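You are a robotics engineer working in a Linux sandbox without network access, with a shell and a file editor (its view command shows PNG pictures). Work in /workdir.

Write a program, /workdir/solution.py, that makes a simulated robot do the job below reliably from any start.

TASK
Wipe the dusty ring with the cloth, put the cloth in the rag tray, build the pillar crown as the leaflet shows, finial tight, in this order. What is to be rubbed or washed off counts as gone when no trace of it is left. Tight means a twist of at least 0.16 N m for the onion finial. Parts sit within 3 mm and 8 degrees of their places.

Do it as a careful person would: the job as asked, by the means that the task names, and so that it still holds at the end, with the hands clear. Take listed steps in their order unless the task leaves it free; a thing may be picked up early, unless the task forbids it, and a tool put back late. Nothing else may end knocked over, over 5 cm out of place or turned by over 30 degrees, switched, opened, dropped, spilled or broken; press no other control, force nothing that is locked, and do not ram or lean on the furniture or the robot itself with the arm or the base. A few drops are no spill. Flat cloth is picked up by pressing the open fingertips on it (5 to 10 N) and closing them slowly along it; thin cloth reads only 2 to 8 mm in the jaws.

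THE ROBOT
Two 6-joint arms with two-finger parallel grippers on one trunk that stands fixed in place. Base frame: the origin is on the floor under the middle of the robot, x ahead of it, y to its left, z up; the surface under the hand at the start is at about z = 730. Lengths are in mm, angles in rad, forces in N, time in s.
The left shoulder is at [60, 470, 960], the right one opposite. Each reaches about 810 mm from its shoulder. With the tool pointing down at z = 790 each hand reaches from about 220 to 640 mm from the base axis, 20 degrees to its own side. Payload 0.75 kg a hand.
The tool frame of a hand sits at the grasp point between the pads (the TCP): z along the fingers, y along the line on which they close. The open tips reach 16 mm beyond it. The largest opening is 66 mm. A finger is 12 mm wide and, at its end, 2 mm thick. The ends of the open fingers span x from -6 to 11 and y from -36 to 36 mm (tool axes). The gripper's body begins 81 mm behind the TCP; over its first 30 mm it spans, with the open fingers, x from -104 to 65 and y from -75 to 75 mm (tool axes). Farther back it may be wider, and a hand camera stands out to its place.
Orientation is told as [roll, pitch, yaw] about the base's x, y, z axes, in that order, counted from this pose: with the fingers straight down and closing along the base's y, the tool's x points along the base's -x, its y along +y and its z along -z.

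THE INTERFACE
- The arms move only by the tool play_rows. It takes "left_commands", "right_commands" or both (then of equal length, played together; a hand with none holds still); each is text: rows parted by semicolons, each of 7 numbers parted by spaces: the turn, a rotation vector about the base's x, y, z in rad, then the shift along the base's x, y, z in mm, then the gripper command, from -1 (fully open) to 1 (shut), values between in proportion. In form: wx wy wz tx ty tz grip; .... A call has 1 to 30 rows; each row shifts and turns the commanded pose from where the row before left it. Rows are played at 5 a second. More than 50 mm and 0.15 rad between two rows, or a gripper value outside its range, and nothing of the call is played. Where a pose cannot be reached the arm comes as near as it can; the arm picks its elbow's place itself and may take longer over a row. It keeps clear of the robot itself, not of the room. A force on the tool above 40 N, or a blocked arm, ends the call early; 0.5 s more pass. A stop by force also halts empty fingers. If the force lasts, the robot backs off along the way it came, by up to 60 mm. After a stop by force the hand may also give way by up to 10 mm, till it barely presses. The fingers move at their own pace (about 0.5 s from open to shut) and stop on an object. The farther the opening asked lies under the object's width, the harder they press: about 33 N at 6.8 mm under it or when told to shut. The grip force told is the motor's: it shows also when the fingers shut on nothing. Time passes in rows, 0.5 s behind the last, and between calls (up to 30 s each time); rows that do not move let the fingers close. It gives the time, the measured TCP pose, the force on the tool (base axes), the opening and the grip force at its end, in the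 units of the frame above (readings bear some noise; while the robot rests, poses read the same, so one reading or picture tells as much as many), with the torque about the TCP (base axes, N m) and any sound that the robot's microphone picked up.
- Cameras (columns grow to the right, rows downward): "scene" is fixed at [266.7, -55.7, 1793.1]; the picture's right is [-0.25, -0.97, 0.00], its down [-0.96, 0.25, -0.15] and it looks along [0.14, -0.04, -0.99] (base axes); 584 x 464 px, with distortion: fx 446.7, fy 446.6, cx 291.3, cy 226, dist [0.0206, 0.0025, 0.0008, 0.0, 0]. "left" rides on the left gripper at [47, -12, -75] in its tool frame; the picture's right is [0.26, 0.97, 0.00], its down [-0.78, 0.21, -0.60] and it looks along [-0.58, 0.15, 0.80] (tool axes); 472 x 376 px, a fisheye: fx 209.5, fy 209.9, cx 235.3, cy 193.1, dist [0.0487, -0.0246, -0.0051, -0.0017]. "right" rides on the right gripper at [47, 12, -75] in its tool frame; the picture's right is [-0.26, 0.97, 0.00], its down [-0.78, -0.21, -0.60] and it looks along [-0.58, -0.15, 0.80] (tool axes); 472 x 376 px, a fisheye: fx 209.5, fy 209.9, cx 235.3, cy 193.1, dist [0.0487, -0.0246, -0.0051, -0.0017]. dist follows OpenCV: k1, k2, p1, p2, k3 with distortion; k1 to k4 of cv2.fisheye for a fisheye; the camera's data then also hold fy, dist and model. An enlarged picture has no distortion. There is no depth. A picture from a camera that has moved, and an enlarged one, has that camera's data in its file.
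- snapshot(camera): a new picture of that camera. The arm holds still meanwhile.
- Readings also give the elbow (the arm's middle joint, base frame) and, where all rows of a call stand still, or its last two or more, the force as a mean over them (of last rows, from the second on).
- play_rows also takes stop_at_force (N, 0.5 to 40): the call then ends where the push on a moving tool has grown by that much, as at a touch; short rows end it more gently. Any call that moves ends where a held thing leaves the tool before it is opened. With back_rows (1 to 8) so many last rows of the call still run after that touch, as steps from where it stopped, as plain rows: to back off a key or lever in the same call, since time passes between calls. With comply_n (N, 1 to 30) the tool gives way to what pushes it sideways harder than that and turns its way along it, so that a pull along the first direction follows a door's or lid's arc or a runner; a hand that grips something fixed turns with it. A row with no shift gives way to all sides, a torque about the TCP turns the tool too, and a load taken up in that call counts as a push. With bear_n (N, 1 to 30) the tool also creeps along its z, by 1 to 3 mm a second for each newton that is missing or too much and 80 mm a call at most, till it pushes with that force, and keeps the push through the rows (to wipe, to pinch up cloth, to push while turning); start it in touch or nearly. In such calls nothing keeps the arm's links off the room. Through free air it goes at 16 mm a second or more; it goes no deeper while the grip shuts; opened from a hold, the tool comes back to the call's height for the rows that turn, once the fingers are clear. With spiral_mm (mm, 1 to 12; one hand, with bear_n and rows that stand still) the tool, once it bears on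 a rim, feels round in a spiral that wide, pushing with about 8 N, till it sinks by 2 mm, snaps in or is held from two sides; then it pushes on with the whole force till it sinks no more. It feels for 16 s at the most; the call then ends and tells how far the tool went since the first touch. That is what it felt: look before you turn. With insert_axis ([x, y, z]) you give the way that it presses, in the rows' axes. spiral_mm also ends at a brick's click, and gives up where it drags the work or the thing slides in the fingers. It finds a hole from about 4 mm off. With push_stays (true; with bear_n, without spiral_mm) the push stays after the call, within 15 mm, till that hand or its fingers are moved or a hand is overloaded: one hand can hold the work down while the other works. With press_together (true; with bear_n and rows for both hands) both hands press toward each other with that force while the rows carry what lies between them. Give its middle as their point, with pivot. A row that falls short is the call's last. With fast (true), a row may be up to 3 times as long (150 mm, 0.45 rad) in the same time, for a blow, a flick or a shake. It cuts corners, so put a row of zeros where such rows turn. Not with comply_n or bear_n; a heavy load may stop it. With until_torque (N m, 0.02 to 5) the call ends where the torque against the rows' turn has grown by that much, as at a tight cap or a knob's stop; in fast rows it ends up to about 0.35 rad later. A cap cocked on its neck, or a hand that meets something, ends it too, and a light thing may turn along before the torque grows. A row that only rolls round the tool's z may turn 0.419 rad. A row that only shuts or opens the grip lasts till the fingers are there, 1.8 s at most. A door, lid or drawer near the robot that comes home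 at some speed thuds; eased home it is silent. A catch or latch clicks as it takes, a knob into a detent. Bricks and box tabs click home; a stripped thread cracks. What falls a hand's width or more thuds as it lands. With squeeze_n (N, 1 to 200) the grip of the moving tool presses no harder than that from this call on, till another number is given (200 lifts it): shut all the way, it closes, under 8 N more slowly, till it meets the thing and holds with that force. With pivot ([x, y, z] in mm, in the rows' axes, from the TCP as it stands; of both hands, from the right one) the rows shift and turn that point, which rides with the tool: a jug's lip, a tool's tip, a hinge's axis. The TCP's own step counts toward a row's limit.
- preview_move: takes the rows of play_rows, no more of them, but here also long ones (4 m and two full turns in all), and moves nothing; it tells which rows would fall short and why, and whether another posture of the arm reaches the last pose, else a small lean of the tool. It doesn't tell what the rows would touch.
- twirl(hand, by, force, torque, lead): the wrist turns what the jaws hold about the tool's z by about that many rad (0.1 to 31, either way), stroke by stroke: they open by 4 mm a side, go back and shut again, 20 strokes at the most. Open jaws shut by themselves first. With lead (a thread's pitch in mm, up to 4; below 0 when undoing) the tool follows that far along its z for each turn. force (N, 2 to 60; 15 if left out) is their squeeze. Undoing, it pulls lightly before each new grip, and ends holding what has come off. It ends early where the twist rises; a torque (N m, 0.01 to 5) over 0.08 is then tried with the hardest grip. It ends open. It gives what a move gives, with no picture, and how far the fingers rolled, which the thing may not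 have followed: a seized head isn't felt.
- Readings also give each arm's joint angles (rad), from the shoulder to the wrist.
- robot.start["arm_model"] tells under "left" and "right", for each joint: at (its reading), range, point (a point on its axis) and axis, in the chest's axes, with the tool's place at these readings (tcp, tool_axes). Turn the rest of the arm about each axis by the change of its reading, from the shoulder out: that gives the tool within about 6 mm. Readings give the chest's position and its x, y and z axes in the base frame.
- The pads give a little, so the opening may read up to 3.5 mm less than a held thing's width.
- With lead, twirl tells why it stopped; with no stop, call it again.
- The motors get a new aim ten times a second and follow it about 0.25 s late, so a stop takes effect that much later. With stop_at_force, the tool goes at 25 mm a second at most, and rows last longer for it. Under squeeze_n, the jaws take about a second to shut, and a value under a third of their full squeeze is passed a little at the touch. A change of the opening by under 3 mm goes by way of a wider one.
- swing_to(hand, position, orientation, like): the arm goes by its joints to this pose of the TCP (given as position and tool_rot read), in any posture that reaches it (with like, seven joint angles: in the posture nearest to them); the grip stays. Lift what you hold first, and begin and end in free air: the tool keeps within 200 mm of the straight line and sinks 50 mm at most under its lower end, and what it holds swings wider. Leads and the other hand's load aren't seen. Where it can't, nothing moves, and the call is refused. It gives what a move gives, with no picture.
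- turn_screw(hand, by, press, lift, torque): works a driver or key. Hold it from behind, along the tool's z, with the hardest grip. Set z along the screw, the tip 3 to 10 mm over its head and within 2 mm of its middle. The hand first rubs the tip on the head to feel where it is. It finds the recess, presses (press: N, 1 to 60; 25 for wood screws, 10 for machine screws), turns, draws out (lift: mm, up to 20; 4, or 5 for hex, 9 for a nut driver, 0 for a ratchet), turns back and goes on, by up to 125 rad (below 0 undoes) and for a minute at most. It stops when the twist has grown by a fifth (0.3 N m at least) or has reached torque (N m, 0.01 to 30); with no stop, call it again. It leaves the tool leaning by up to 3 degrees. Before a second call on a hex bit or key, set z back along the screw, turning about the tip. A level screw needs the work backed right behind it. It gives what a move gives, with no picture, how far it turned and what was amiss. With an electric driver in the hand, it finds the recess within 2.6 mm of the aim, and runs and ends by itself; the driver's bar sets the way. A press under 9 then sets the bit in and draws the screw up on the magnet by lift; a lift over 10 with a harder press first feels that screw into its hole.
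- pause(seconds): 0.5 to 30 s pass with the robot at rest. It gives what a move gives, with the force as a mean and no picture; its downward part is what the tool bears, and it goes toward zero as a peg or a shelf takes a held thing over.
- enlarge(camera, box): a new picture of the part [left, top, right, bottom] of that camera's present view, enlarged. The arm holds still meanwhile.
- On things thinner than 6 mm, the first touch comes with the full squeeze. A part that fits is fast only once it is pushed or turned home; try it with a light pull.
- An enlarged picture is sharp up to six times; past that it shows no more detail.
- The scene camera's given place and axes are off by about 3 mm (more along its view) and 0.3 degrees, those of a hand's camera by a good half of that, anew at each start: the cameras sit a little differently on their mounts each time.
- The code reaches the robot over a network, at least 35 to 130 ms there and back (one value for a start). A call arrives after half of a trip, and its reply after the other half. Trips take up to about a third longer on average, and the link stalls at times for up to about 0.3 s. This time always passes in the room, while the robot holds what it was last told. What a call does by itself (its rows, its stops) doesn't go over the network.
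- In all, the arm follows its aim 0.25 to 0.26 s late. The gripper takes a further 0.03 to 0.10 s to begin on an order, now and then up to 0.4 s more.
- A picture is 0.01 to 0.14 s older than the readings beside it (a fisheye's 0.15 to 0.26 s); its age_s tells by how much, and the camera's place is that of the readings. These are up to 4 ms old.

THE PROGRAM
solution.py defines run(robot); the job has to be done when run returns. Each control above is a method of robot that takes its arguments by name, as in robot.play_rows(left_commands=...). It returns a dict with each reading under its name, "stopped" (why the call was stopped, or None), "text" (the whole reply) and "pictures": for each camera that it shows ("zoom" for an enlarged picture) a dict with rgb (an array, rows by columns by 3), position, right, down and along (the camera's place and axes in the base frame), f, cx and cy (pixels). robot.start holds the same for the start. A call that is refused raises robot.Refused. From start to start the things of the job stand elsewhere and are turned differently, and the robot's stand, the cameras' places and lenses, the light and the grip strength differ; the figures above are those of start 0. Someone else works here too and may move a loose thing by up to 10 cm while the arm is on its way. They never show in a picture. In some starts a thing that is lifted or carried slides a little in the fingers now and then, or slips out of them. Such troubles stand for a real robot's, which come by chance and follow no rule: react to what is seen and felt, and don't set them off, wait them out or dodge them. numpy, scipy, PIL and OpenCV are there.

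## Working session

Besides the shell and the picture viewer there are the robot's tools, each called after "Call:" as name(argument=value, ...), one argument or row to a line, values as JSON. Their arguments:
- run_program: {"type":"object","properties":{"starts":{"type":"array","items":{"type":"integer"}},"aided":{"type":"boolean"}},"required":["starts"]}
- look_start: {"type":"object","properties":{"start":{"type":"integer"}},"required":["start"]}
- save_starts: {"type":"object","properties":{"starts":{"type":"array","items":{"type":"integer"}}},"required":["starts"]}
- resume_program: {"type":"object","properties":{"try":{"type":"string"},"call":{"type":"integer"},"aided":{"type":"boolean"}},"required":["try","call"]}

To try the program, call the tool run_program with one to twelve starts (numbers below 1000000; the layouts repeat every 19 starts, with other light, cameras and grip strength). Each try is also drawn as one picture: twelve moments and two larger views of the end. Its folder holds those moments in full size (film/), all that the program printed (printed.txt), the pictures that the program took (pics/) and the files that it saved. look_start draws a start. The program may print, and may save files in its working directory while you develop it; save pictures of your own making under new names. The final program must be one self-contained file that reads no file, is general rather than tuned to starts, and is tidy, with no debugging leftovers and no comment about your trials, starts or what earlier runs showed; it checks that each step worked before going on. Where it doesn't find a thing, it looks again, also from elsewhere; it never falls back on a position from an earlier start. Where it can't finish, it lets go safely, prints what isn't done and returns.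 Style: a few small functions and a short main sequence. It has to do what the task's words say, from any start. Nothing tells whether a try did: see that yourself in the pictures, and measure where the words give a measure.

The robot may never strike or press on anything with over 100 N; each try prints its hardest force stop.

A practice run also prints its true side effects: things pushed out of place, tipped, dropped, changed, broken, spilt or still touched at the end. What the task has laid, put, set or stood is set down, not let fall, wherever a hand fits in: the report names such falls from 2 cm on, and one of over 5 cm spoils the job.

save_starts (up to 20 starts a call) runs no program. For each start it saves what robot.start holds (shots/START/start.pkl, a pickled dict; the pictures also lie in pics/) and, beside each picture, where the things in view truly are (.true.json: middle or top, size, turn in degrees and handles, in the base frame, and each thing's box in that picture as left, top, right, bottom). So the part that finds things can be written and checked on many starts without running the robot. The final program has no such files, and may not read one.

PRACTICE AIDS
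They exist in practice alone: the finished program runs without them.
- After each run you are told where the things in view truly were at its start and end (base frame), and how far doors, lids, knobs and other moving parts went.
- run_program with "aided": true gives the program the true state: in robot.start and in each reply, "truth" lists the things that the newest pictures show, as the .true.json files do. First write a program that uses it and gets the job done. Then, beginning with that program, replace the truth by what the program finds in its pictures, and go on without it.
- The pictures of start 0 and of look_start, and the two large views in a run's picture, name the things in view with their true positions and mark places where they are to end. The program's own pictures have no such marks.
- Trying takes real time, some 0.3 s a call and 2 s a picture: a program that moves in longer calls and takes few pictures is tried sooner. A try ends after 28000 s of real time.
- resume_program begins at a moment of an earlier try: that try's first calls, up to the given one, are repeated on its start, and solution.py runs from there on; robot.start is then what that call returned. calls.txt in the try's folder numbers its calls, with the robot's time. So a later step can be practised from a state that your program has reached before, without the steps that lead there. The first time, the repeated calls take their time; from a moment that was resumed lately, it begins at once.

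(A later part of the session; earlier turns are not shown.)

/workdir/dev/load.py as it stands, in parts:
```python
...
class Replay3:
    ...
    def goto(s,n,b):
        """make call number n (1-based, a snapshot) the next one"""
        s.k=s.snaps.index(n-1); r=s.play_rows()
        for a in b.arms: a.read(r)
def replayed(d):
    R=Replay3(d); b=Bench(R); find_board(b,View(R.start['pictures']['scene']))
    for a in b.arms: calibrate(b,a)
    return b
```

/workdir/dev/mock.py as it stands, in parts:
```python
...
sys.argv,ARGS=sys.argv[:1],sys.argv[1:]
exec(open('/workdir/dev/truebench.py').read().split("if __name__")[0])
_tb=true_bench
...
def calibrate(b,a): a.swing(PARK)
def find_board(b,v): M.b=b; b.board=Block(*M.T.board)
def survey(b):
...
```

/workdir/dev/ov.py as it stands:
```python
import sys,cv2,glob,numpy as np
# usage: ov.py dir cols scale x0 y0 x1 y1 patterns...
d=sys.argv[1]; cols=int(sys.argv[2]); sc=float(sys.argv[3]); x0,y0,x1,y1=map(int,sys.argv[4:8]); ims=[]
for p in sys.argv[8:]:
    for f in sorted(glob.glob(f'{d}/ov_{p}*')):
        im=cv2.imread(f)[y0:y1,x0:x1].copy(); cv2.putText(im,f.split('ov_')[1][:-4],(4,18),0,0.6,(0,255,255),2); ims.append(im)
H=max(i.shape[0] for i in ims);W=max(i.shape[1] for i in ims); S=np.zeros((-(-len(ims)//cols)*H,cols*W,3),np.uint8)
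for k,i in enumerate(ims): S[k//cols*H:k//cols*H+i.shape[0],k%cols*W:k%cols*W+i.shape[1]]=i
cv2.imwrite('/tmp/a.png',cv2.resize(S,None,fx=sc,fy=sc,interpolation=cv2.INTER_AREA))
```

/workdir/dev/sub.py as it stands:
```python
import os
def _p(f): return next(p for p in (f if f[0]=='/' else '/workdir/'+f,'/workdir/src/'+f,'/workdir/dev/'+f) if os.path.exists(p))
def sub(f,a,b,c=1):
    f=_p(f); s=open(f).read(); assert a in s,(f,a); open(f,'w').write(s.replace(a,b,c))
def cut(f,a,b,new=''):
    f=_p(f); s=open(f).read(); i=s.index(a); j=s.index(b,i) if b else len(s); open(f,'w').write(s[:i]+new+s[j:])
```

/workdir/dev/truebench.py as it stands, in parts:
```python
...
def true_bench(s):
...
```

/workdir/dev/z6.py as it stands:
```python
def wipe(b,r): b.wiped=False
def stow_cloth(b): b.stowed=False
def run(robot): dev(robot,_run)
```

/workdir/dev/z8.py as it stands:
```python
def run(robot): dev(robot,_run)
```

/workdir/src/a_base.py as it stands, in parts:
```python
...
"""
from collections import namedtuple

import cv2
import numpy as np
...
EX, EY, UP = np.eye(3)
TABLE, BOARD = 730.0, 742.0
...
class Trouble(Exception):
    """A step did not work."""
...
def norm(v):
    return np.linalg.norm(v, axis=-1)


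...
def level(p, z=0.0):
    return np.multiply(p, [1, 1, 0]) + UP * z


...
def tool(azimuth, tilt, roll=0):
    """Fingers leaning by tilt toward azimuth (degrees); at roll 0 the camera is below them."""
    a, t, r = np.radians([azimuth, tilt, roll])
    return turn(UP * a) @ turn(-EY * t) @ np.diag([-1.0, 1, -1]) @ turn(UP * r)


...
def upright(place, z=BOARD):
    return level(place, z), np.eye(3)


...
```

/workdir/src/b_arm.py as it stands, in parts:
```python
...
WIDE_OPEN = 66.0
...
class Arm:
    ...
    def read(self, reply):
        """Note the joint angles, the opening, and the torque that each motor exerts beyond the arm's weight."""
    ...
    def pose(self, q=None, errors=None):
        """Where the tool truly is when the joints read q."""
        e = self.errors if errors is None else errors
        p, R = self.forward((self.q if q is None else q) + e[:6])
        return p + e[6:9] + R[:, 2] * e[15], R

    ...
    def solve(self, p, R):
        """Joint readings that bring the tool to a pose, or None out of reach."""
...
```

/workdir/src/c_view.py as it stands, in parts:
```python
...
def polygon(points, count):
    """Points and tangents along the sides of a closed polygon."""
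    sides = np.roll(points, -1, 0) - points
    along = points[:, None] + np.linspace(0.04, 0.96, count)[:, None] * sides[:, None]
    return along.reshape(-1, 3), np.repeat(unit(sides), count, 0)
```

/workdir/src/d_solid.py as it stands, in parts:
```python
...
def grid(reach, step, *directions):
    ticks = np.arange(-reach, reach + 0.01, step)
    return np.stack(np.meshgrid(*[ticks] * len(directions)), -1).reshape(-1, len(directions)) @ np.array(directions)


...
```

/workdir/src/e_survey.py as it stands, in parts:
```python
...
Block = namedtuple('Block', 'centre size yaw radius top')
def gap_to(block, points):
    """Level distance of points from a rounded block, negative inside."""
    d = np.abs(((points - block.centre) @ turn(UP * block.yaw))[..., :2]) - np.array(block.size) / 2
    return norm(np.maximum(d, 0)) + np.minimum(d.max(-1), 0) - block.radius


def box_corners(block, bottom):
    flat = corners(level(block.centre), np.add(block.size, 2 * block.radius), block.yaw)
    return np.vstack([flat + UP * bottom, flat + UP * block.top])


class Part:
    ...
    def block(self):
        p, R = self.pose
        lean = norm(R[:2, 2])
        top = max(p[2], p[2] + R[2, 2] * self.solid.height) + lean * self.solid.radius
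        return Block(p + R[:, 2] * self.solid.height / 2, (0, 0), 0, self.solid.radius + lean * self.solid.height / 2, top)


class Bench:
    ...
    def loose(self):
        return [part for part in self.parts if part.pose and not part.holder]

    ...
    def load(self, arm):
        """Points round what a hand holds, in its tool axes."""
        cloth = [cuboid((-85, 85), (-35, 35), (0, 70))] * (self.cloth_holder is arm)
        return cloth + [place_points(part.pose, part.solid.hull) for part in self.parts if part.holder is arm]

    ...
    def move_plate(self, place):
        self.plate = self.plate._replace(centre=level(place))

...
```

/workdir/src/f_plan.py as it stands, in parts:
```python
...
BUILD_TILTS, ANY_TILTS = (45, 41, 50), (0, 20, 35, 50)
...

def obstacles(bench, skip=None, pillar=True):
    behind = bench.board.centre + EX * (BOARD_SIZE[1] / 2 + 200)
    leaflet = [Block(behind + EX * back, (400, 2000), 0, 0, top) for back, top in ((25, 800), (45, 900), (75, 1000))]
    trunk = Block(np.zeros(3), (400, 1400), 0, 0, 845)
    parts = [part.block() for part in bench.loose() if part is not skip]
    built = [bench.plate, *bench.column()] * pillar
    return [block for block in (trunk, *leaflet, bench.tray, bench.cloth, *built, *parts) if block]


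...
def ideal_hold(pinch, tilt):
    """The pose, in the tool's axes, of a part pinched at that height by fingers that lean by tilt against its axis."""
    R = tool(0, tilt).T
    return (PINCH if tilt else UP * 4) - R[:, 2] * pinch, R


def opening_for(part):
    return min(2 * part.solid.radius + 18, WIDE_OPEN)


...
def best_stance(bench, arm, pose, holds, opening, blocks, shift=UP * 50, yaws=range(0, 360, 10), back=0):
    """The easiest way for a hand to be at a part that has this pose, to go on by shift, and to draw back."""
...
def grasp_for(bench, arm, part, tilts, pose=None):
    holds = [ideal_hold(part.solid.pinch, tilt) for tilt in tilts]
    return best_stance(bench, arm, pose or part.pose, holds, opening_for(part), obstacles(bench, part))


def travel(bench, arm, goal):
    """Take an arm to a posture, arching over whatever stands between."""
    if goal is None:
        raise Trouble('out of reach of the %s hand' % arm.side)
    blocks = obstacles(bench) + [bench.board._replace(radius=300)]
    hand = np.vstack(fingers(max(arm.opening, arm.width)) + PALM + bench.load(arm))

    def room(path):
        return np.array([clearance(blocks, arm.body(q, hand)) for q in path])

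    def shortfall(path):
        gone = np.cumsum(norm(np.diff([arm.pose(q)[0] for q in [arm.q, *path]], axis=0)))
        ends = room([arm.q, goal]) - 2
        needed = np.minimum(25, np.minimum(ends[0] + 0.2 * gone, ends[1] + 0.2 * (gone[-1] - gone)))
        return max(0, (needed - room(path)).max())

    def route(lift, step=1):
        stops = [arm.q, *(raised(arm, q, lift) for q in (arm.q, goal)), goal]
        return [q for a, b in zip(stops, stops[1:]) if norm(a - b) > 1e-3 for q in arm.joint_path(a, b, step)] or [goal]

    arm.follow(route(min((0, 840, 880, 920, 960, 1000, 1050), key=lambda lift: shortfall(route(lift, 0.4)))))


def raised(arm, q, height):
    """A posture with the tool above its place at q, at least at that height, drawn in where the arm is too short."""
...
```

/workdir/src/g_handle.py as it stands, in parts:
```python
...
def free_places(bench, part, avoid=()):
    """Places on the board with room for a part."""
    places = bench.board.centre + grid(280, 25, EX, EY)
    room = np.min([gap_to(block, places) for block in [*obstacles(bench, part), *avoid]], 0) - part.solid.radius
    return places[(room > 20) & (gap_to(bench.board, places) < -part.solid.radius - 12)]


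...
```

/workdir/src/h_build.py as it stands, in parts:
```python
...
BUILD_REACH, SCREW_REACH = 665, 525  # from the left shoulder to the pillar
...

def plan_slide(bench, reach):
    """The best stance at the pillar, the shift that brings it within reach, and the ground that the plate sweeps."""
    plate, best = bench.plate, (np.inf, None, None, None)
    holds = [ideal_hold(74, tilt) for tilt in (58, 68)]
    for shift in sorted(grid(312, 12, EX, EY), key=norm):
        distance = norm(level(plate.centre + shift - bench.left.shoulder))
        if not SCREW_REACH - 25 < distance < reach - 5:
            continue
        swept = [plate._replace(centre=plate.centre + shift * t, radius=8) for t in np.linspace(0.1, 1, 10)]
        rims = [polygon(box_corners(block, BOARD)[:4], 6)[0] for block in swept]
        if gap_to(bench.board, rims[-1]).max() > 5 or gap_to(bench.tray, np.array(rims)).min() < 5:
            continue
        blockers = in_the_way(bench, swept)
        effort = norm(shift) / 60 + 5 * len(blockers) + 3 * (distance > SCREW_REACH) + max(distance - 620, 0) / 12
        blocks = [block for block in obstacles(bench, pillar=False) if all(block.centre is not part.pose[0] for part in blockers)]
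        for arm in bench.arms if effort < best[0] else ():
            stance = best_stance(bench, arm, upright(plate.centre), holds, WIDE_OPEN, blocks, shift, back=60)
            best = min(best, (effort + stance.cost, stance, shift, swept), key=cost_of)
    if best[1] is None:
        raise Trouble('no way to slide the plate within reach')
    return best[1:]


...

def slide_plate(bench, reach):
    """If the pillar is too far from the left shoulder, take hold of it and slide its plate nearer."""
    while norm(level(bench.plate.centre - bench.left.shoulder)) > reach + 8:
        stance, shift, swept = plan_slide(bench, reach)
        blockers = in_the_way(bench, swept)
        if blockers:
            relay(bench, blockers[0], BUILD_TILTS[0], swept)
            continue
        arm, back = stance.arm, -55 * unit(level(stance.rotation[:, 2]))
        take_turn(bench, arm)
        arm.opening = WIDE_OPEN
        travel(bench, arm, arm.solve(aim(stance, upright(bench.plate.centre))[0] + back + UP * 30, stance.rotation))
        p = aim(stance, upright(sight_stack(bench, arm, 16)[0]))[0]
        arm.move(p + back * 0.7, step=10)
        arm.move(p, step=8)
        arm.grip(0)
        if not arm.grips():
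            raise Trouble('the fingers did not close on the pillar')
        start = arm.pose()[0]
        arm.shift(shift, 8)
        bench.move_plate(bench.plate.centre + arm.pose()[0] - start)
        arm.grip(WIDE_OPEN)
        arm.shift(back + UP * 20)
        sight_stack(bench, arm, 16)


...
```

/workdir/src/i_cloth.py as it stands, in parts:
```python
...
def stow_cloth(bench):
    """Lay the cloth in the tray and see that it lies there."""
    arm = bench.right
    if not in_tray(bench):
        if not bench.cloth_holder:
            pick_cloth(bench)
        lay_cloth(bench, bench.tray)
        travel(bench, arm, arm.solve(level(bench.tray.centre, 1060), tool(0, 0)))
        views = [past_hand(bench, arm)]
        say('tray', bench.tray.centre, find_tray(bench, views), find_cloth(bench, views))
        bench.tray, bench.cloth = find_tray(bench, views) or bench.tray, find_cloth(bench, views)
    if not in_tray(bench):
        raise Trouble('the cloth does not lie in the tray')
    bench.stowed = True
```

```bash
cd /workdir; python3 - <<'E'
import sys; sys.path.insert(0,'/workdir/dev')
from sub import *
sub('i_cloth.py',"travel(bench, arm, arm.solve(level(bench.tray.centre, 1060), tool(0, 0)))","travel(bench, arm, raised(arm, arm.q, 1040))")
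sub('a_base.py',"from collections import namedtuple\n","from collections import namedtuple\nfrom copy import copy\n")
cut('h_build.py','def plan_slide','def slide_plate','''def sweep(bench, shift):
    """The ground that the plate passes over in a slide, or None if it would leave the board or meet the tray."""
    swept = [bench.plate._replace(centre=bench.plate.centre + shift * t, radius=8) for t in np.linspace(0.1, 1, 10)]
    rims = np.array([polygon(box_corners(block, BOARD)[:4], 6)[0] for block in swept])
    return swept if gap_to(bench.board, rims[-1]).max() < 5 and gap_to(bench.tray, rims).min() > 5 else None


def in_the_way(bench, swept):
    return [part for part in bench.loose() if min(gap_to(block, part.block().centre) for block in swept) < part.block().radius]


def hemming(bench, place, parts):
    """How hard these parts would be to get at with the plate in that place."""
    trial = copy(bench)
    trial.move_plate(place)
    near = [part for part in parts if norm(level(part.pose[0] - place)) < 250]
    return sum(np.clip(min(grasp_for(trial, arm, part, ANY_TILTS).cost for arm in bench.arms) - 4, 0, 20) for part in near)


def plan_slide(bench, reach):
    """The best stance at the pillar, the shift that brings it within reach, and the ground that the plate sweeps."""
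    place, slides, best = bench.plate.centre, [], (np.inf, None, None, None)
    for shift in grid(312, 12, EX, EY):
        distance = norm(level(place + shift - bench.left.shoulder))
        swept = SCREW_REACH - 25 < distance < reach - 5 and sweep(bench, shift)
        if swept:
            blockers = in_the_way(bench, swept)
            effort = norm(shift) / 60 + 5 * len(blockers) + 3 * (distance > SCREW_REACH) + max(distance - 620, 0) / 12
            slides.append((effort, shift, swept, blockers))
    for effort, shift, swept, blockers in sorted(slides, key=cost_of)[:150]:
        if effort + 1 < best[0]:
            effort += hemming(bench, place + shift, [part for part in bench.loose() if part not in blockers])
            blocks = obstacles(bench, blockers, pillar=False)
            for arm in bench.arms:
                stance = best_stance(bench, arm, upright(place), [ideal_hold(74, 58), ideal_hold(74, 68)], WIDE_OPEN, blocks, shift, back=60)
                best = min(best, (effort + stance.cost, stance, shift, swept), key=cost_of)
    if best[1] is None:
        raise Trouble('no way to slide the plate within reach')
    return best[1:]


''')
sub('f_plan.py',"def obstacles(bench, skip=None, pillar=True):","def obstacles(bench, skip=(), pillar=True):")
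sub('f_plan.py',"if part is not skip]","if part not in skip]")
sub('f_plan.py',"obstacles(bench, part))","obstacles(bench, [part]))")
sub('g_handle.py',"[*obstacles(bench, part), *avoid]","[*obstacles(bench, [part]), *avoid]")
sub('g_handle.py',"opening_for(part), obstacles(bench, part))","opening_for(part), obstacles(bench, [part]))")
sub('truebench.py',"b.board=Block(","b.board=Block(")
E
grep -n "obstacles(bench, p" src/*.py; dev/mk.sh dev/harness.py dev/z8.py; (python3 dev/mock.py 1 3 5 7 8 > /tmp/m1.txt 2>&1 & python3 dev/mock.py 10 13 9 11 16 > /tmp/m2.txt 2>&1; wait); cat /tmp/m1.txt /tmp/m2.txt | cut -c1-250
```

```text
src/h_build.py:86:                         obstacles(bench, pillar=False), UP * (hover - seat))
src/h_build.py:215:        stance = best_stance(bench, bench.left, (base, np.eye(3)), [ideal_hold(56, 0)], WIDE_OPEN, obstacles(bench, pillar=False))
Still running in the background as job /tmp/bash_jobs.1000/195f0808c44e (pid 7012).
```

```bash
cd /workdir; cat /tmp/m1.txt /tmp/m2.txt | cut -c1-250; ps aux | grep mock | head; ls -lt /tmp/mock*/log.txt | head -4; for d in $(ls -t /tmp/mock*/log.txt | head -2); do grep -v " move \| zoom\| fit r" $d | tail -12 | cut -c1-150; done
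```

```text
10 t 529 calls 276 cpu 79 relays 1 low {}
13 t 495 calls 261 cpu 58 relays 1 low {}
9 t 551 calls 291 cpu 142 relays 2 low {}
11 t 522 calls 273 cpu 87 relays 1 low {}
16 t 514 calls 270 cpu 72 relays 1 low {}
agent     7043  0.0  0.0   4320  2636 ?        S    22:23   0:00 grep mock
-rw-r--r-- 1 agent agent 14014 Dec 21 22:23 /tmp/mock7/log.txt
-rw-r--r-- 1 agent agent 18236 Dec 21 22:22 /tmp/mock5/log.txt
-rw-r--r-- 1 agent agent  1552 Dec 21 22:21 /tmp/mock3/log.txt
-rw-r--r-- 1 agent agent 18841 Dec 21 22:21 /tmp/mock16/log.txt
 148   290   thread second band
 156   303     press 5 {} went [  0.   -0.  -28.8] E [-0.  -0.  -0.  -0.1 -0.2 -0.2] w 32.7 ['']
 158   307     press 7 {} went [ 0. -0. -8.] E [-0.  -0.  -0.  -0.2 -0.2 -0.2] w 32.7 ['']
 158   307     seat 0.0
 160   310 fit bright ring
 160   310   slide_plate 665
 160   310   flip bright ring
 160   310     present bright ring 30
 160   310       pick bright ring cost 1.8 left tilt 45 az 40
 180   341     set_down bright ring [333.  55.   0.]
 186   355       press 3 {} went [ 0.  0. -5.] E [-0.  -0.  -0.   0.2  0.2  0.3] w 45.8 ['']
 188   358   pick bright ring cost 1.8 left tilt 45 az -140
 211   393         press 3 {} went [-0.  0. -5.] E [-0.  -0.  -0.   0.2 -0.2  0.3] w 49.2 ['']
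 213   396     pick finial cost 0.0 left tilt 0 az -50
 232   430     press 5 {} went [  0.   0. -17.] E [-0.  -0.  -0.  -0.1  0.  -0.3] w 49.2 ['']
 232   430     height 136.00000000000034
 234   435     height 136.00000000000034
 234   435   tighten
 242   457     rolled True -1.425 0.350 [526. 240. 916.] 40
 249   473     press 10 {} went [0. 0. 0.] E [-0.  -0.  -0.  -0.1 -0.  -0.3] w 40 ['']
 251   475     cinch 2.810 0.350 [526. 240. 911.] 40
 252   476     cinch 2.770 0.350 [526. 240. 911.] 40
 254   480 withdraw
 262   502 end; real 48 s
```

```bash
cd /workdir; sleep 45; cat /tmp/m1.txt | cut -c1-250; cat /tmp/mock3/log.txt | cut -c1-150 | head -20; cat > /tmp/t2.py <<'E'
exec(open('/workdir/dev/truebench.py').read().split("if __name__")[0])
b=true_bench(3); print(b.board,b.tray,b.plate,[p.pose[0][:2] for p in b.parts],sep='\n')
E
python3 /tmp/t2.py
```

```text
1 t 496 calls 260 cpu 52 relays 1 low {}
Gave up, as no way to bring the bright ring to the left hand. Not done: bring the pillar within reach, wipe the dusty ring, put the cloth in the tray, fit the dusty ring, fit the first band, fit the globe, fit the second band, fit the bright ring, sc
3 t 80 calls 53 cpu 404 relays 6 low {}
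5 t 502 calls 262 cpu 48 relays 1 low {}
7 t 549 calls 287 cpu 99 relays 2 low {}
8 t 509 calls 263 cpu 47 relays 1 low {}
   1     3 calibrate left
   2     6 calibrate right
   3     7 survey
   5    16 slide_plate 665
   5    16   relay bright ring 45 
   5    16     TROUBLE no way to bring the bright ring to the left hand
   5    16   TROUBLE no way to bring the bright ring to the left hand
   5    16 take_stock
  11    23   survey
  13    26 slide_plate 665
  13    26   relay bright ring 45 
  13    26     TROUBLE no way to bring the bright ring to the left hand
  13    26   TROUBLE no way to bring the bright ring to the left hand
  13    26 take_stock
  19    32   survey
  21    35 slide_plate 665
  21    35   relay bright ring 45 
  21    35     TROUBLE no way to bring the bright ring to the left hand
  21    35   TROUBLE no way to bring the bright ring to the left hand
  21    35 take_stock
Block(centre=array([463.,  10.,   0.]), size=(560, 400), yaw=1.5707963267948966, radius=0, top=742.0)
Block(centre=array([ 383., -180.,    0.]), size=(160, 160), yaw=np.float64(0.0), radius=0, top=767)
Block(centre=array([ 598., -131.,    0.]), size=(120, 120), yaw=np.float64(0.0), radius=0, top=752)
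[array([417., -51.]), array([313., 121.]), array([578., 172.]), array([446., 130.]), array([625.,  90.]), array([ 532., -245.])]
```

```bash
cd /workdir; python3 - <<'E'
import sys; sys.path.insert(0,'/workdir/dev')
from sub import *
cut('h_build.py','def hemming','def plan_slide','''def hemming(bench, place, parts):
    """How much the plate, in that place, would hinder the hands from getting at these parts."""
    trial = copy(bench)
    trial.parts = [part for part in bench.parts if part.fitted]
    trial.move_plate(place)
    return sum(np.clip(easiest_grasp(trial, part) - 4, 0, 20) for part in parts if norm(level(part.pose[0] - place)) < 250)


''')
sub('h_build.py','''    place, slides, best = bench.plate.centre, [], (np.inf, None, None, None)
''','''    place, slides, best = bench.plate.centre, [], (np.inf, None, None, None)
    removal = {part: 3 + easiest_grasp(bench, part) for part in bench.loose()}
''')
sub('h_build.py',"effort = norm(shift) / 60 + 5 * len(blockers) + 3 * (distance > SCREW_REACH) + max(distance - 620, 0) / 12\n            slides.append((effort, shift, swept, blockers))",
"effort = norm(shift) / 60 + 3 * (distance > SCREW_REACH) + max(distance - 620, 0) / 12\n            slides.append((effort + sum(map(removal.get, blockers)), shift, swept, blockers))")
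sub('f_plan.py','def travel(','''def easiest_grasp(bench, part):
    return min(grasp_for(bench, arm, part, ANY_TILTS).cost for arm in bench.arms)


def travel(''')
E
cat > /tmp/t2.py <<'E'
exec(open('/workdir/dev/truebench.py').read().split("if __name__")[0])
for s in (3,7,9,10,11,16,0):
    b=true_bench(s); t=time.time(); st,sh,sw=plan_slide(b,BUILD_REACH)
    print(s,st.arm.side,'%.1f'%st.cost,sh,'dist %.0f'%norm(level(b.plate.centre+sh-b.left.shoulder)),[p.name for p in in_the_way(b,sw)],'%.0f s'%(time.time()-t))
E
timeout 500 python3 /tmp/t2.py
```

```text
3 right 5.2 [-84. 168.   0.] dist 627 [] 22 s
7 right 4.1 [-12. 132.   0.] dist 658 ['globe'] 26 s
9 right 3.7 [-48.  96.   0.] dist 646 ['second band'] 43 s
10 right 2.8 [-60.  84.   0.] dist 638 [] 13 s
11 right 3.0 [-72.  36.   0.] dist 625 [] 25 s
16 left 4.4 [-24.  72.   0.] dist 628 [] 29 s
0 left 3.1 [-48.  12.   0.] dist 622 [] 22 s
```

```bash
cd /workdir; dev/mk.sh dev/harness.py dev/z8.py; timeout 200 python3 dev/mock.py 14
```

```text
14 t 468 calls 251 cpu 47 relays 1 low {}
```

Call:
run_program(
  starts=[0,3,4],
  aided=true,
)

```text
start 0: the simulator could not run this start; take another

start 3: the simulator could not run this start; take another

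start 4: the simulator could not run this start; take another
```

```bash
cd /workdir; ls -lt runs | head -5; ls -la runs/039* 2>/dev/null | head -20; python3 -c "
import runpy; g=runpy.run_path('solution.py'); print(callable(g['run']))"; ps aux --sort=-%cpu | head -5; df -h /workdir /tmp | cat; du -sh runs; free -m
```

```text
total 348
drwxr-xr-x 4 agent agent 4096 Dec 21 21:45 038_start5
drwxr-xr-x 4 agent agent 4096 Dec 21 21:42 038_start14
drwxr-xr-x 4 agent agent 4096 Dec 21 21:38 038_start4
drwxr-xr-x 4 agent agent 4096 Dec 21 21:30 037_start14
True
USER       PID %CPU %MEM    VSZ   RSS TTY      STAT START   TIME COMMAND
root         1  0.4  0.3  68444 13472 ?        S<Ll 16:46   1:33 /process_api --firecracker-init --addr 0.0.0.0:2024 --max-ws-buffer-size 32768 --block-local-connections --log-vsock-port 5002 --control-vsock-port 5001 --listen-vsock-port 2024 --tcp-readiness-only --auth-required
root      7107  0.1  0.0      0     0 ?        I    22:33   0:00 [kdamond.0]
root        15  0.0  0.0      0     0 ?        I    16:46   0:05 [rcu_preempt]
Filesystem      Size  Used Avail Use% Mounted on
/dev/vda        252G  3.9G   78G   5% /
/dev/vda        252G  3.9G   78G   5% /
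2.1G	runs
               total        used        free      shared  buff/cache   available
Mem:            3991         403        3492          13         329        3588
Swap:              0           0           0
```

Call:
run_program(
  starts=[19,22,23],
  aided=true,
)

```text
start 19: the program ran to its end; ended at 877 s after 389 calls; force stops 0; side effects: none; picture: runs/040_start19/film.png
truly, at the start (base frame, mm): cloth middle [552.0, -411.0, 741.0]; dusty ring middle [403.0, 56.0, 754.0], turned -9.0 degrees; rag tray top [383.0, -180.0, 746.0], turned -90.0 degrees; pillar plate middle [568.0, 40.0, 816.0], turned -23.0 degrees; brass band middle [362.0, -63.0, 750.0], turned -113.0 degrees; ribbed globe middle [467.0, 287.0, 764.0], turned -10.0 degrees; brass band middle [330.0, 9.0, 750.0], turned 115.0 degrees; bright ring middle [565.0, 178.0, 754.0], turned 52.0 degrees; onion finial middle [582.0, -251.0, 775.0], turned 90.0 degrees; green job board middle [463.0, 10.0, 736.0], turned -90.0 degrees; rag tray middle [383.0, -180.0, 754.0], turned -90.0 degrees
truly, at the end (base frame, mm): cloth middle [406.0, -184.0, 765.0]; dusty ring middle [581.0, 29.0, 766.0], turned 131.0 degrees; rag tray top [383.0, -180.0, 746.0], turned -90.0 degrees; pillar plate middle [580.0, 29.0, 816.0], turned -23.0 degrees; brass band middle [580.0, 30.0, 846.0], turned -71.0 degrees; ribbed globe middle [581.0, 29.0, 816.0], turned 61.0 degrees; brass band middle [581.0, 29.0, 786.0], turned 179.0 degrees; bright ring middle [581.0, 29.0, 866.0], turned -150.0 degrees; onion finial middle [582.0, -251.0, 775.0], turned 90.0 degrees
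Gave up, as the pillar is not where it was. Not done: screw on the finial.

start 22: the program ran to its end; ended at 1219 s after 522 calls; force stops 0; side effects: none; picture: runs/040_start22/film.png
truly, at the start (base frame, mm): cloth middle [552.0, -411.0, 741.0]; dusty ring middle [417.0, -51.0, 754.0], turned -76.0 degrees; rag tray top [383.0, -180.0, 746.0], turned -90.0 degrees; pillar plate middle [598.0, -131.0, 816.0], turned 94.0 degrees; brass band middle [313.0, 121.0, 750.0], turned 9.0 degrees; ribbed globe middle [578.0, 172.0, 764.0], turned -170.0 degrees; brass band middle [446.0, 130.0, 750.0], turned 90.0 degrees; bright ring middle [625.0, 90.0, 754.0], turned 78.0 degrees; onion finial middle [532.0, -245.0, 775.0], turned -16.0 degrees; rag tray middle [383.0, -180.0, 754.0], turned -90.0 degrees; green job board middle [463.0, 10.0, 736.0], turned -90.0 degrees
truly, at the end (base frame, mm): cloth middle [394.0, -173.0, 762.0]; dusty ring middle [418.0, 98.0, 766.0], turned -123.0 degrees; rag tray top [383.0, -180.0, 746.0], turned -90.0 degrees; pillar plate middle [417.0, 98.0, 816.0], turned 78.0 degrees; brass band middle [418.0, 98.0, 786.0], turned 134.0 degrees; ribbed globe middle [417.0, 99.0, 816.0], turned -135.0 degrees; brass band middle [417.0, 99.0, 846.0], turned 178.0 degrees; bright ring middle [417.0, 98.0, 866.0], turned 3.0 degrees; onion finial middle [417.0, 98.0, 912.0], turned -25.0 degrees

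start 23: the program ran to its end; ended at 1031 s after 457 calls; force stops 0; side effects: none; picture: runs/040_start23/film.png
truly, at the start (base frame, mm): cloth middle [502.0, -311.0, 741.0]; dusty ring middle [431.0, 264.0, 754.0], turned -17.0 degrees; rag tray top [333.0, -80.0, 746.0], turned -90.0 degrees; pillar plate middle [503.0, 80.0, 816.0], turned -90.0 degrees; brass band middle [400.0, 136.0, 750.0], turned 57.0 degrees; ribbed globe middle [327.0, 145.0, 764.0], turned -154.0 degrees; brass band middle [561.0, 302.0, 750.0], turned 165.0 degrees; bright ring middle [347.0, 318.0, 754.0], turned -165.0 degrees; onion finial middle [563.0, -113.0, 775.0], turned -12.0 degrees; rag tray middle [333.0, -80.0, 754.0], turned -90.0 degrees; green job board middle [413.0, 110.0, 736.0], turned -90.0 degrees
truly, at the end (base frame, mm): cloth middle [357.0, -78.0, 765.0]; dusty ring middle [433.0, 117.0, 766.0], turned 102.0 degrees; rag tray top [333.0, -80.0, 746.0], turned -90.0 degrees; pillar plate middle [432.0, 118.0, 816.0], turned -89.0 degrees; brass band middle [433.0, 117.0, 786.0], turned -165.0 degrees; ribbed globe middle [432.0, 118.0, 816.0], turned 22.0 degrees; brass band middle [432.0, 118.0, 846.0], turned 123.0 degrees; bright ring middle [432.0, 118.0, 866.0], turned 152.0 degrees; onion finial middle [533.0, -19.0, 762.0], turned 81.0 degrees
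Gave up, as the finial is not where it was. Not done: screw on the finial.
```

```bash
cd /workdir; cat > dev/brief.sh <<'E'
#!/bin/bash
# key lines of a run's log
grep -v " move \| zoom\| fit r\|  slide_plate\|  flip \|TEXT" runs/$1/log.txt | sed 's/; the commanded pose is now the measured one//; s/ E \[[^]]*\]//; s/ {} / /; s/ \[\]$//' | awk '{k=$0; sub(/^ *[0-9]+ +[0-9]+ +/,"",k); if (k!=p) print; p=k}' | cut -c1-${2:-150}
E
chmod +x dev/brief.sh; dev/brief.sh 040_start22
```

```text
   1     5 calibrate left
  14    38 calibrate right
  27    71 survey
  41    80 slide_plate 665
  51   140 wipe dusty ring
  51   140   present dusty ring
  51   140     relay dusty ring 45
  51   140       pick dusty ring cost 1.0 right tilt 20 az 80
  53   148         TROUBLE the dusty ring is not where it was
  53   148 take_stock
  60   167   survey
  79   192 wipe dusty ring
  79   192   present dusty ring
  79   192     relay dusty ring 45
  79   192       TROUBLE no way to bring the dusty ring to the left hand
  79   192 take_stock
  85   210   survey
 101   234 wipe dusty ring
 101   234   present dusty ring
 101   234     relay dusty ring 45
 101   234       pick dusty ring cost 0.1 left tilt 20 az -40
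 111   253       set_down dusty ring [358.9 -10.5   0. ]
 116   263         press 3 went [ 1.4 -2.7  0. ] w 58.8
 118   266     pick dusty ring cost 1.9 left tilt 45 az -0
 134   301   pick_cloth
 136   304     cloth [ 526.2 -386.3    0. ] [ 536.8 -401.7    0. ]
 168   372   shines [ 2.  4. 29. 25.]
 168   372 stow_cloth
 168   372   lay_cloth 
 175   394   tray [ 385.  -172.5    0. ] Block(centre=array([ 385. , -172.5,    0. ]), size=(160, 160), yaw=np.float64(0.0), radius=0, top=767.0) Bloc
 175   394 fit dusty ring
 175   394   thread dusty ring
 184   421     press 5 went [ 0.2 -0.4 -3.1] w 58.3
 185   429     press 6 {'spiral_mm': 4} went [ -1.5   1.1 -85.6] w 58.3 ['the left tool went since the first touch: [-1.2, 1.0, -85.4]']
 186   432     press 11 went [  1.3  -1.4 -15.7] w 58.3
 187   434     press 7 went [ 0.1 -0.1  0. ] w 58.3
 187   434     seat 1.8071909144299525
 189   437 fit first band
 189   437   pick first band cost 1.9 left tilt 45 az -151
 200   457   thread first band
 209   478     press 5 went [ -0.7   1.  -27.3] w 34.9
 211   483     press 7 went [ 1.4 -1.2 -7.4] w 34.8
 211   483     seat -0.8780215864729826
 213   486 fit globe
 213   486   pick globe cost 1.7 left tilt 40 az -71
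 221   502     STOP stopped in row 6 (left hand): the held thing left the tool
 222   503     TROUBLE stopped in row 6 (left hand): the held thing left the tool
 222   503 take_stock
 229   521   survey
 243   542 fit globe
 243   542   pick globe cost 1.7 left tilt 40 az -72
 253   558   thread globe
 261   576     press 5 went [ 0.6 -1.4 -6. ] w 52.3
 262   581     STOP stopped in row 9 (left hand): it sank and bears again, or is held from two sides
 263   582     press 6 {'spiral_mm': 4} went [ -1.4   0.9 -23.4] w 52.3
 264   584     press 11 went [  1.3  -1.6 -17.2] w 52.3
 266   588     press 7 went [ 0.7 -1.  -8.6] w 52.3
 266   588     seat -0.08241301619034402
 268   592 fit second band
 268   592   pick second band cost 1.8 left tilt 45 az -120
 279   609   thread second band
 288   629     press 5 went [ 0.9 -1.5 -5.9] w 34.8
 289   635     STOP stopped in row 9 (left hand): it sank and bears again, or is held from two sides
 290   636     press 6 {'spiral_mm': 4} went [ -1.3   0.5 -36.7] w 34.8
 291   638     press 11 went [ 3.4 -3.1 -1.2] w 34.8
 292   640     press 7 went [ 0.1  0.1 -0.3] w 34.8
 292   640     seat 0.15754325583361606
 294   644 fit bright ring
 294   644     present bright ring 30
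 294   644       relay bright ring 45
 294   644         pick bright ring cost 8.3 left tilt 35 az -40
 304   665         set_down bright ring [408.9 -10.5   0. ]
 309   678           press 3 went [ 0.7 -0.9 -4.6] w 48.6
 311   682       pick bright ring cost 1.8 left tilt 45 az -10
 332   719     set_down bright ring [333.9  64.5   0. ]
 338   741       press 3 went [ 0.3  0.6 -0.2] w 48.8
 340   745   pick bright ring cost 1.8 left tilt 45 az -140
 351   770   thread bright ring
 360   792     press 5 went [ -0.2  -0.6 -19.2] w 48.9
 361   794     press 7 went [ 0.5 -0.5 -8.2] w 48.9
 361   794     seat -0.16489687014745869
 363   797 crown finial
 372   820   start_finial finial
 372   820     relay finial 0
 372   820       pick finial cost 0.2 right tilt 20 az 50
 382   848         TROUBLE the finial has slipped out of the fingers
 382   848 take_stock
 389   864   survey
 398   867 crown finial
 398   867   start_finial finial
 398   867     relay finial 0
 398   867       pick finial cost 0.2 right tilt 20 az 50
 409   892       set_down finial [308.9  39.5   0. ]
 414   903         press 3 went [ 0.4  1.3 -0.9] w 40.0
 416   907     pick finial cost 0.0 left tilt 0 az -60
 435   947     press 5 went [ 0.5 -1.7 -7.2] w 36.3
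 435   947     height 144.94513266170134
 437   954     height 142.9763452480239
 437   954   tighten
 446   986     rolled False -2.847 0.045 [428.5  98.6 922.3] 38.0
 455  1020     rolled False -2.833 0.019 [426.9 101.7 917.9] 36.7
 464  1052     rolled False -2.840 0.069 [424.5 103.5 917.7] 38.3
 473  1083     rolled False -2.845 0.027 [422.2 105.3 915.4] 37.3
 482  1114     rolled False -2.841 0.055 [420.5 106.9 917.2] 38.7
 491  1148     rolled False -2.831 0.063 [419.1 108.2 911.2] 37.4
 499  1171     STOP stopped in row 11 (left hand): the torque grew by the amount asked
 500  1172     rolled True 1.429 -0.137 [418.6 109.2 916. ] 38.2
 506  1184     press 10 went [ 0.2 -0.5 -0.2] w 51.3
 508  1187     cinch 2.827 0.178 [418.1 108.7 903.1] 34.6
 509  1188     cinch 2.789 0.146 [418.1 108.7 903.1] 34.6
 510  1189     cinch 2.752 0.242 [418.1 108.7 903.1] 34.6
 511  1190     cinch 2.721 0.312 [418.1 108.7 903.1] 34.6
 512  1192     cinch 2.684 0.322 [418.2 108.7 903.2] 34.6
 514  1195 withdraw
 522  1219 end; real 2441 s
```

```bash
cd /workdir; dev/brief.sh 040_start19 | grep -v " press \| seat"; echo; dev/brief.sh 040_start23 | grep -v " press \| seat"
```

```text
   1     6 calibrate left
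  14    39 calibrate right
  27    73 survey
  41    82 slide_plate 665
  41    82 wipe dusty ring
  41    82   present dusty ring
  41    82     pick dusty ring cost 1.7 left tilt 45 az -120
  58   141   pick_cloth
  60   145     cloth [ 523.5 -394.8    0. ] [ 530.5 -408.5    0. ]
  99   217   shines [ 2.  2. 11. 21. 17.]
  99   217 stow_cloth
  99   217   lay_cloth 
 106   240   tray [ 382.5 -177.5    0. ] Block(centre=array([ 380. , -177.5,    0. ]), size=(160, 160), yaw=np.float64(0.0), radius=0, top=767.0) Bloc
 106   240 fit dusty ring
 106   240   thread dusty ring
 106   240     TROUBLE the pillar is out of reach
 106   240 take_stock
 111   255   survey
 127   281   set_down dusty ring [404.  108.2   0. ]
 134   302 fit dusty ring
 134   302   pick dusty ring cost 1.7 left tilt 45 az -130
 144   316   thread dusty ring
 157   353 fit first band
 157   353   pick first band cost 1.7 left tilt 45 az -130
 167   368   thread first band
 179   394 fit globe
 179   394   pick globe cost 1.7 left tilt 45 az -130
 189   409   thread globe
 198   432     STOP stopped in row 9 (left hand): it sank and bears again, or is held from two sides
 204   443 fit second band
 204   443   pick second band cost 1.6 left tilt 45 az -100
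 214   458   thread second band
 223   485     STOP stopped in row 9 (left hand): it sank and bears again, or is held from two sides
 229   496 fit bright ring
 229   496     present bright ring 30
 229   496       pick bright ring cost 1.7 left tilt 44 az -79
 250   539     set_down bright ring [429.    8.2   0. ]
 258   565   pick bright ring cost 1.6 left tilt 45 az -100
 269   590   thread bright ring
 278   611     STOP stopped in row 9 (left hand): it sank and bears again, or is held from two sides
 283   621 crown finial
 285   627     TROUBLE the pillar is not where it was
 285   627 take_stock
 292   649   survey
 301   652 crown finial
 304   670     TROUBLE the pillar is not where it was
 304   670 take_stock
 311   692   survey
 320   694 crown finial
 323   714     TROUBLE the pillar is not where it was
 323   714 take_stock
 330   736   survey
 339   739 crown finial
 342   759     TROUBLE the pillar is not where it was
 342   759 take_stock
 349   781   survey
 358   784 crown finial
 361   802     TROUBLE the pillar is not where it was
 361   802 take_stock
 368   824   survey
 377   827 crown finial
 380   845     TROUBLE the pillar is not where it was
 380   845 withdraw
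 389   877 end; real 1918 s

   1     6 calibrate left
  14    39 calibrate right
  27    72 survey
  41    82 slide_plate 665
  41    82 wipe dusty ring
  41    82   present dusty ring
  41    82     pick dusty ring cost 1.9 left tilt 45 az -130
  58   139   pick_cloth
  60   142     cloth [ 476.3 -311.4    0. ] [ 481.  -316.3    0. ]
  92   207   shines [ 2.  2. 23. 13.]
  92   207 stow_cloth
  92   207   lay_cloth 
  99   229   tray [330.  -82.5   0. ] Block(centre=array([327.5, -85. ,   0. ]), size=(160, 160), yaw=np.float64(0.0), radius=0, top=767.0) Block(cent
  99   229 fit dusty ring
  99   229   thread dusty ring
 110   262     TROUBLE the dusty ring sticks on the pillar
 110   262 take_stock
 116   277   survey
 132   300   set_down dusty ring [504.1 251.2   0. ]
 139   321 fit dusty ring
 139   321   pick dusty ring cost 1.9 left tilt 45 az 50
 149   333   thread dusty ring
 161   358 fit first band
 161   358   pick first band cost 5.9 left tilt 41 az -140
 172   378   thread first band
 186   416 fit globe
 186   416   pick globe cost 1.9 left tilt 45 az -170
 197   438   thread globe
 207   468     STOP stopped in row 9 (left hand): it sank and bears again, or is held from two sides
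 213   479 fit second band
 213   479   pick second band cost 1.8 left tilt 48 az 46
 223   492   thread second band
 236   534 fit bright ring
 236   534     present bright ring 30
 236   534       pick bright ring cost 2.1 left tilt 45 az 100
 238   541         TROUBLE the bright ring is not where it was
 238   541 take_stock
 245   560   survey
 254   563 fit bright ring
 254   563     present bright ring 30
 254   563       pick bright ring cost 2.3 left tilt 45 az -172
 276   624     set_down bright ring [304.1  76.2   0. ]
 284   653   pick bright ring cost 1.8 left tilt 45 az -160
 297   680   thread bright ring
 307   706     STOP stopped in row 9 (left hand): it sank and bears again, or is held from two sides
 312   715 crown finial
 315   725     TROUBLE the pillar is not where it was
 315   725 take_stock
 322   746   survey
 331   749 crown finial
 341   783   start_finial finial
 341   783     relay finial 0
 341   783       pick finial cost 1.1 right tilt 35 az 59
 352   814       set_down finial [304.1  76.2   0. ]
 359   828     pick finial cost 0.0 left tilt 0 az -60
 378   867     height 146.81040009350556
 380   872     height 147.40771014539678
 380   872   tighten
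 384   884     TROUBLE the finial is not where it was
 384   884 take_stock
 391   901   survey
 396   903 crown finial
 397   911   tighten
 400   918     TROUBLE the finial is not where it was
 400   918 take_stock
 407   931   survey
 412   934 crown finial
 413   941   tighten
 416   947     TROUBLE the finial is not where it was
 416   947 take_stock
 423   961   survey
 428   963 crown finial
 429   971   tighten
 432   978     TROUBLE the finial is not where it was
 432   978 take_stock
 439   991   survey
 444   994 crown finial
 445  1000   tighten
 448  1007     TROUBLE the finial is not where it was
 448  1007 withdraw
 457  1031 end; real 2135 s
```

```bash
cd /workdir; grep "fit r\|zoom" runs/040_start19/log.txt | grep "h149" | cut -c1-150; grep "fit r\|zoom" runs/040_start23/log.txt | grep "h149"| cut -c1-150;  grep "fit r\|zoom" runs/040_start22/log.txt | grep "h149"| cut -c1-150; python3 dev/ov.py runs/040_start19 2 0.8 0 0 2000 2000 285 304 268_r12 269_r12; ls runs/040_start19 | tr '\n' ' '
```

```text
 147   324     fit r12h149 q0.39 [566.4  41.6 742.1] moved [-0.1 -2.9  0.1] lean [-0. -0.] vs true [-1.7  1.6  0.6] tilt 0
 170   375     fit r30h149 q0.38 [568.6  39.9 742.1] moved [ 2.2 -1.7  0.1] lean [-0.  0.] vs true [-1.5  2.   0.6] tilt 0
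 192   417     fit r30h149 q0.35 [569.   39.5 742.5] moved [ 0.4 -0.4  0.5] lean [ 0.1 -0. ] vs true [-1.9  2.5  1. ] tilt 0
 217   463     fit r30h149 q0.31 [572.7  35.5 742.2] moved [ 3.7 -4.   0.2] lean [0.2 0.1] vs true [-2.1  1.7  0.7] tilt 0
 272   596     fit r30h149 q0.37 [574.   35.6 743.2] moved [1.3 0.1 1.2] lean [-0.1 -0.1] vs true [-2.1  3.4  1.7] tilt 0
 285   627     fit r30h149 q0.18 [578.6  31.6 744.2] moved [ 4.6 -3.9  2.2] lean [-0.  -0.1] vs true [-1.5  2.5  2.7] tilt 0
 304   670     fit r30h149 q0.16 [578.1  31.7 744. ] moved [-1.9 -2.3  2. ] lean [-0.  -0.1] vs true [-1.9  2.6  2.5] tilt 0
 323   714     fit r30h149 q0.18 [578.8  29.6 744.2] moved [ 0.3 -3.9  2.2] lean [-0. -0.] vs true [-1.2  0.6  2.7] tilt 0
 342   759     fit r30h149 q0.18 [579.   29.2 744.1] moved [ 1.  -3.3  2.1] lean [-0. -0.] vs true [-1.   0.2  2.6] tilt 0
 361   802     fit r30h149 q0.18 [578.1  31.2 744.2] moved [-0.4 -2.8  2.2] lean [-0.  -0.1] vs true [-2.   2.1  2.7] tilt 0
 380   845     fit r30h149 q0.18 [578.2  31.6 744.1] moved [ 0.2 -1.9  2.1] lean [-0.  -0.1] vs true [-1.8  2.5  2.6] tilt 0
 103   246     fit r12h149 q0.23 [500.2  77.  740. ] moved [ 1.7 -2.  -2. ] lean [-0.  0.] vs true [-2.8 -2.9 -1.5] tilt 0
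 152   339     fit r12h149 q0.32 [501.7  76.5 741.5] moved [ 0.2  0.  -0.5] lean [ 0.  -0.1] vs true [-2.2 -3.6  0. ] tilt 0
 176   389     fit r30h149 q0.32 [503.3  75.9 741. ] moved [ 1.5 -0.6 -1. ] lean [-0.1  0.1] vs true [-0.8 -3.  -0.5] tilt 0
 201   451     fit r30h149 q0.38 [504.4  74.8 741.2] moved [ 1.1 -1.1 -0.8] lean [ 0. -0.] vs true [-1.6 -3.2 -0.3] tilt 0
 226   497     fit r30h149 q0.31 [505.   71.4 743. ] moved [ 0.7 -3.4  1. ] lean [0.  0.1] vs true [-3.9 -3.5  1.5] tilt 0
 301   692     fit r30h149 q0.30 [507.8  71.3 742.1] moved [ 1.8 -2.7  0.1] lean [ 0. -0.] vs true [-2.2 -3.8  0.6] tilt 0
 315   725     fit r30h149 q0.19 [510.8  66.5 742.1] moved [ 3.1 -4.8  0.1] lean [0.1 0.1] vs true [-3.  -6.5  0.6] tilt 0
 334   766     fit r30h149 q0.20 [510.9  68.  742.5] moved [-3.1 -0.5  0.5] lean [-0.  -0.1] vs true [-3.1 -5.1  1. ] tilt 0
 341   783     fit r30h149 q0.21 [429.3 112.7 743.5] moved [ 1.1 -0.7  1.5] lean [-0.1  0.2] vs true [-2.8 -5.1  2. ] tilt 0
 373   856     fit r30h149 q0.52 [430.6 113.4 742. ] moved [ 1.3  0.7 -0. ] lean [0. 0.] vs true [-1.4 -4.6  0.5] tilt 0
  44   124   fit r12h149 q0.50 [ 600.8 -121.6  743. ] moved [ 0.8 -0.6  1. ] lean [0.  0.1] vs true [2.8 9.5 1.5] tilt 0
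  51   140   fit r12h149 q0.49 [514.6  37.6 742.4] moved [-0.1 -0.   0.4] lean [ 0.  -0.1] vs true [2.7 9.5 0.9] tilt 0
 179   410     fit r12h149 q0.34 [514.6  38.3 741.4] moved [ 0.1 -0.7 -0.6] lean [ 0. -0.] vs true [ 2.6 10.3 -0.1] tilt 0
 204   468     fit r30h149 q0.35 [515.4  36.9 741.6] moved [ 0.8 -1.5 -0.4] lean [ 0.  -0.1] vs true [ 1.4 10.8  0.1] tilt 0
 256   566     fit r30h149 q0.38 [516.1  35.6 741.4] moved [ 1.6 -2.4 -0.6] lean [0.  0.1] vs true [ 2.1  9.7 -0.1] tilt 0
 283   619     fit r30h149 q0.29 [516.3  33.6 743. ] moved [ 0.2 -1.9  1. ] lean [0.1 0. ] vs true [-0.6  9.7  1.5] tilt 0
 355   780     fit r30h149 q0.33 [521.9  30.1 742.2] moved [ 5.6 -3.6  0.2] lean [ 0.  -0.1] vs true [ 1.9 10.   0.7] tilt 0
 365   803     fit r30h149 q0.22 [521.3  29.6 742.7] moved [-0.6 -0.5  0.7] lean [0.  0.1] vs true [1.3 9.7 1.2] tilt 0
 372   820     fit r30h149 q0.20 [427.4  98.9 742.8] moved [ 1.4 -1.1  0.8] lean [-0.   0.1] vs true [ 0.3 10.   1.3] tilt 0
 430   935     fit r30h149 q0.47 [427.8  99.2 741.3] moved [ 0.3 -0.8 -0.7] lean [ 0. -0.] vs true [ 0.8 10.2 -0.2] tilt 0
calls.txt film film.png log.txt ov_044_r30h24.jpg ov_046_r30h24.jpg ov_047_Zr30h24.jpg ov_051_r30h24.jpg ov_052_Zr30h24.jpg ov_057_r30h24.jpg ov_069_r30h24.jpg ov_070_Zr30h24.jpg ov_076_r30h24.jpg ov_077_Zr30h24.jpg ov_083_r30h24.jpg ov_084_Zr30h24.jpg ov_090_r30h24.jpg ov_091_Zr30h24.jpg ov_097_r30h24.jpg ov_098_Zr30h24.jpg ov_129_r30h24.jpg ov_130_Zr30h24.jpg ov_136_r30h24.jpg ov_138_r30h24.jpg ov_139_Zr30h24.jpg ov_143_r30h24.jpg ov_144_Zr30h24.jpg ov_146_r30h24.jpg ov_147_Zr30h24.jpg ov_147_r12h149.jpg ov_148_Zr12h149.jpg ov_159_r18h16.jpg ov_161_r18h16.jpg ov_162_Zr18h16.jpg ov_166_r18h16.jpg ov_167_Zr18h16.jpg ov_169_r18h16.jpg ov_170_Zr18h16.jpg ov_170_r30h149.jpg ov_171_Zr12h149.jpg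 ov_181_r28h44.jpg ov_183_r28h44.jpg ov_184_Zr28h44.jpg ov_188_r28h44.jpg ov_189_Zr28h44.jpg ov_191_r28h44.jpg ov_192_Zr28h44.jpg ov_192_r30h149.jpg ov_193_Zr12h149.jpg ov_206_r18h16.jpg ov_208_r18h16.jpg ov_209_Zr18h16.jpg ov_213_r18h16.jpg ov_214_Zr18h16.jpg ov_216_r18h16.jpg ov_217_Zr18h16.jpg ov_217_r30h149.jpg ov_218_Zr12h149.jpg ov_231_r24h24.jpg ov_233_r24h24.jpg ov_234_Zr24h24.jpg ov_238_r24h24.jpg ov_239_Zr24h24.jpg ov_244_r24h24.jpg ov_249_r24h24.jpg ov_250_Zr24h24.jpg ov_253_r24h24.jpg ov_254_Zr24h24.jpg ov_261_r24h24.jpg ov_263_r24h24.jpg ov_264_Zr24h24.jpg ov_268_r24h24.jpg ov_269_Zr24h24.jpg ov_271_r24h24.jpg ov_272_Zr24h24.jpg ov_272_r30h149.jpg ov_273_Zr12h149.jpg ov_285_r30h149.jpg ov_304_r30h149.jpg ov_323_r30h149.jpg ov_342_r30h149.jpg ov_361_r30h149.jpg ov_380_r30h149.jpg pics printed.txt rec.pkl solution.py 
```

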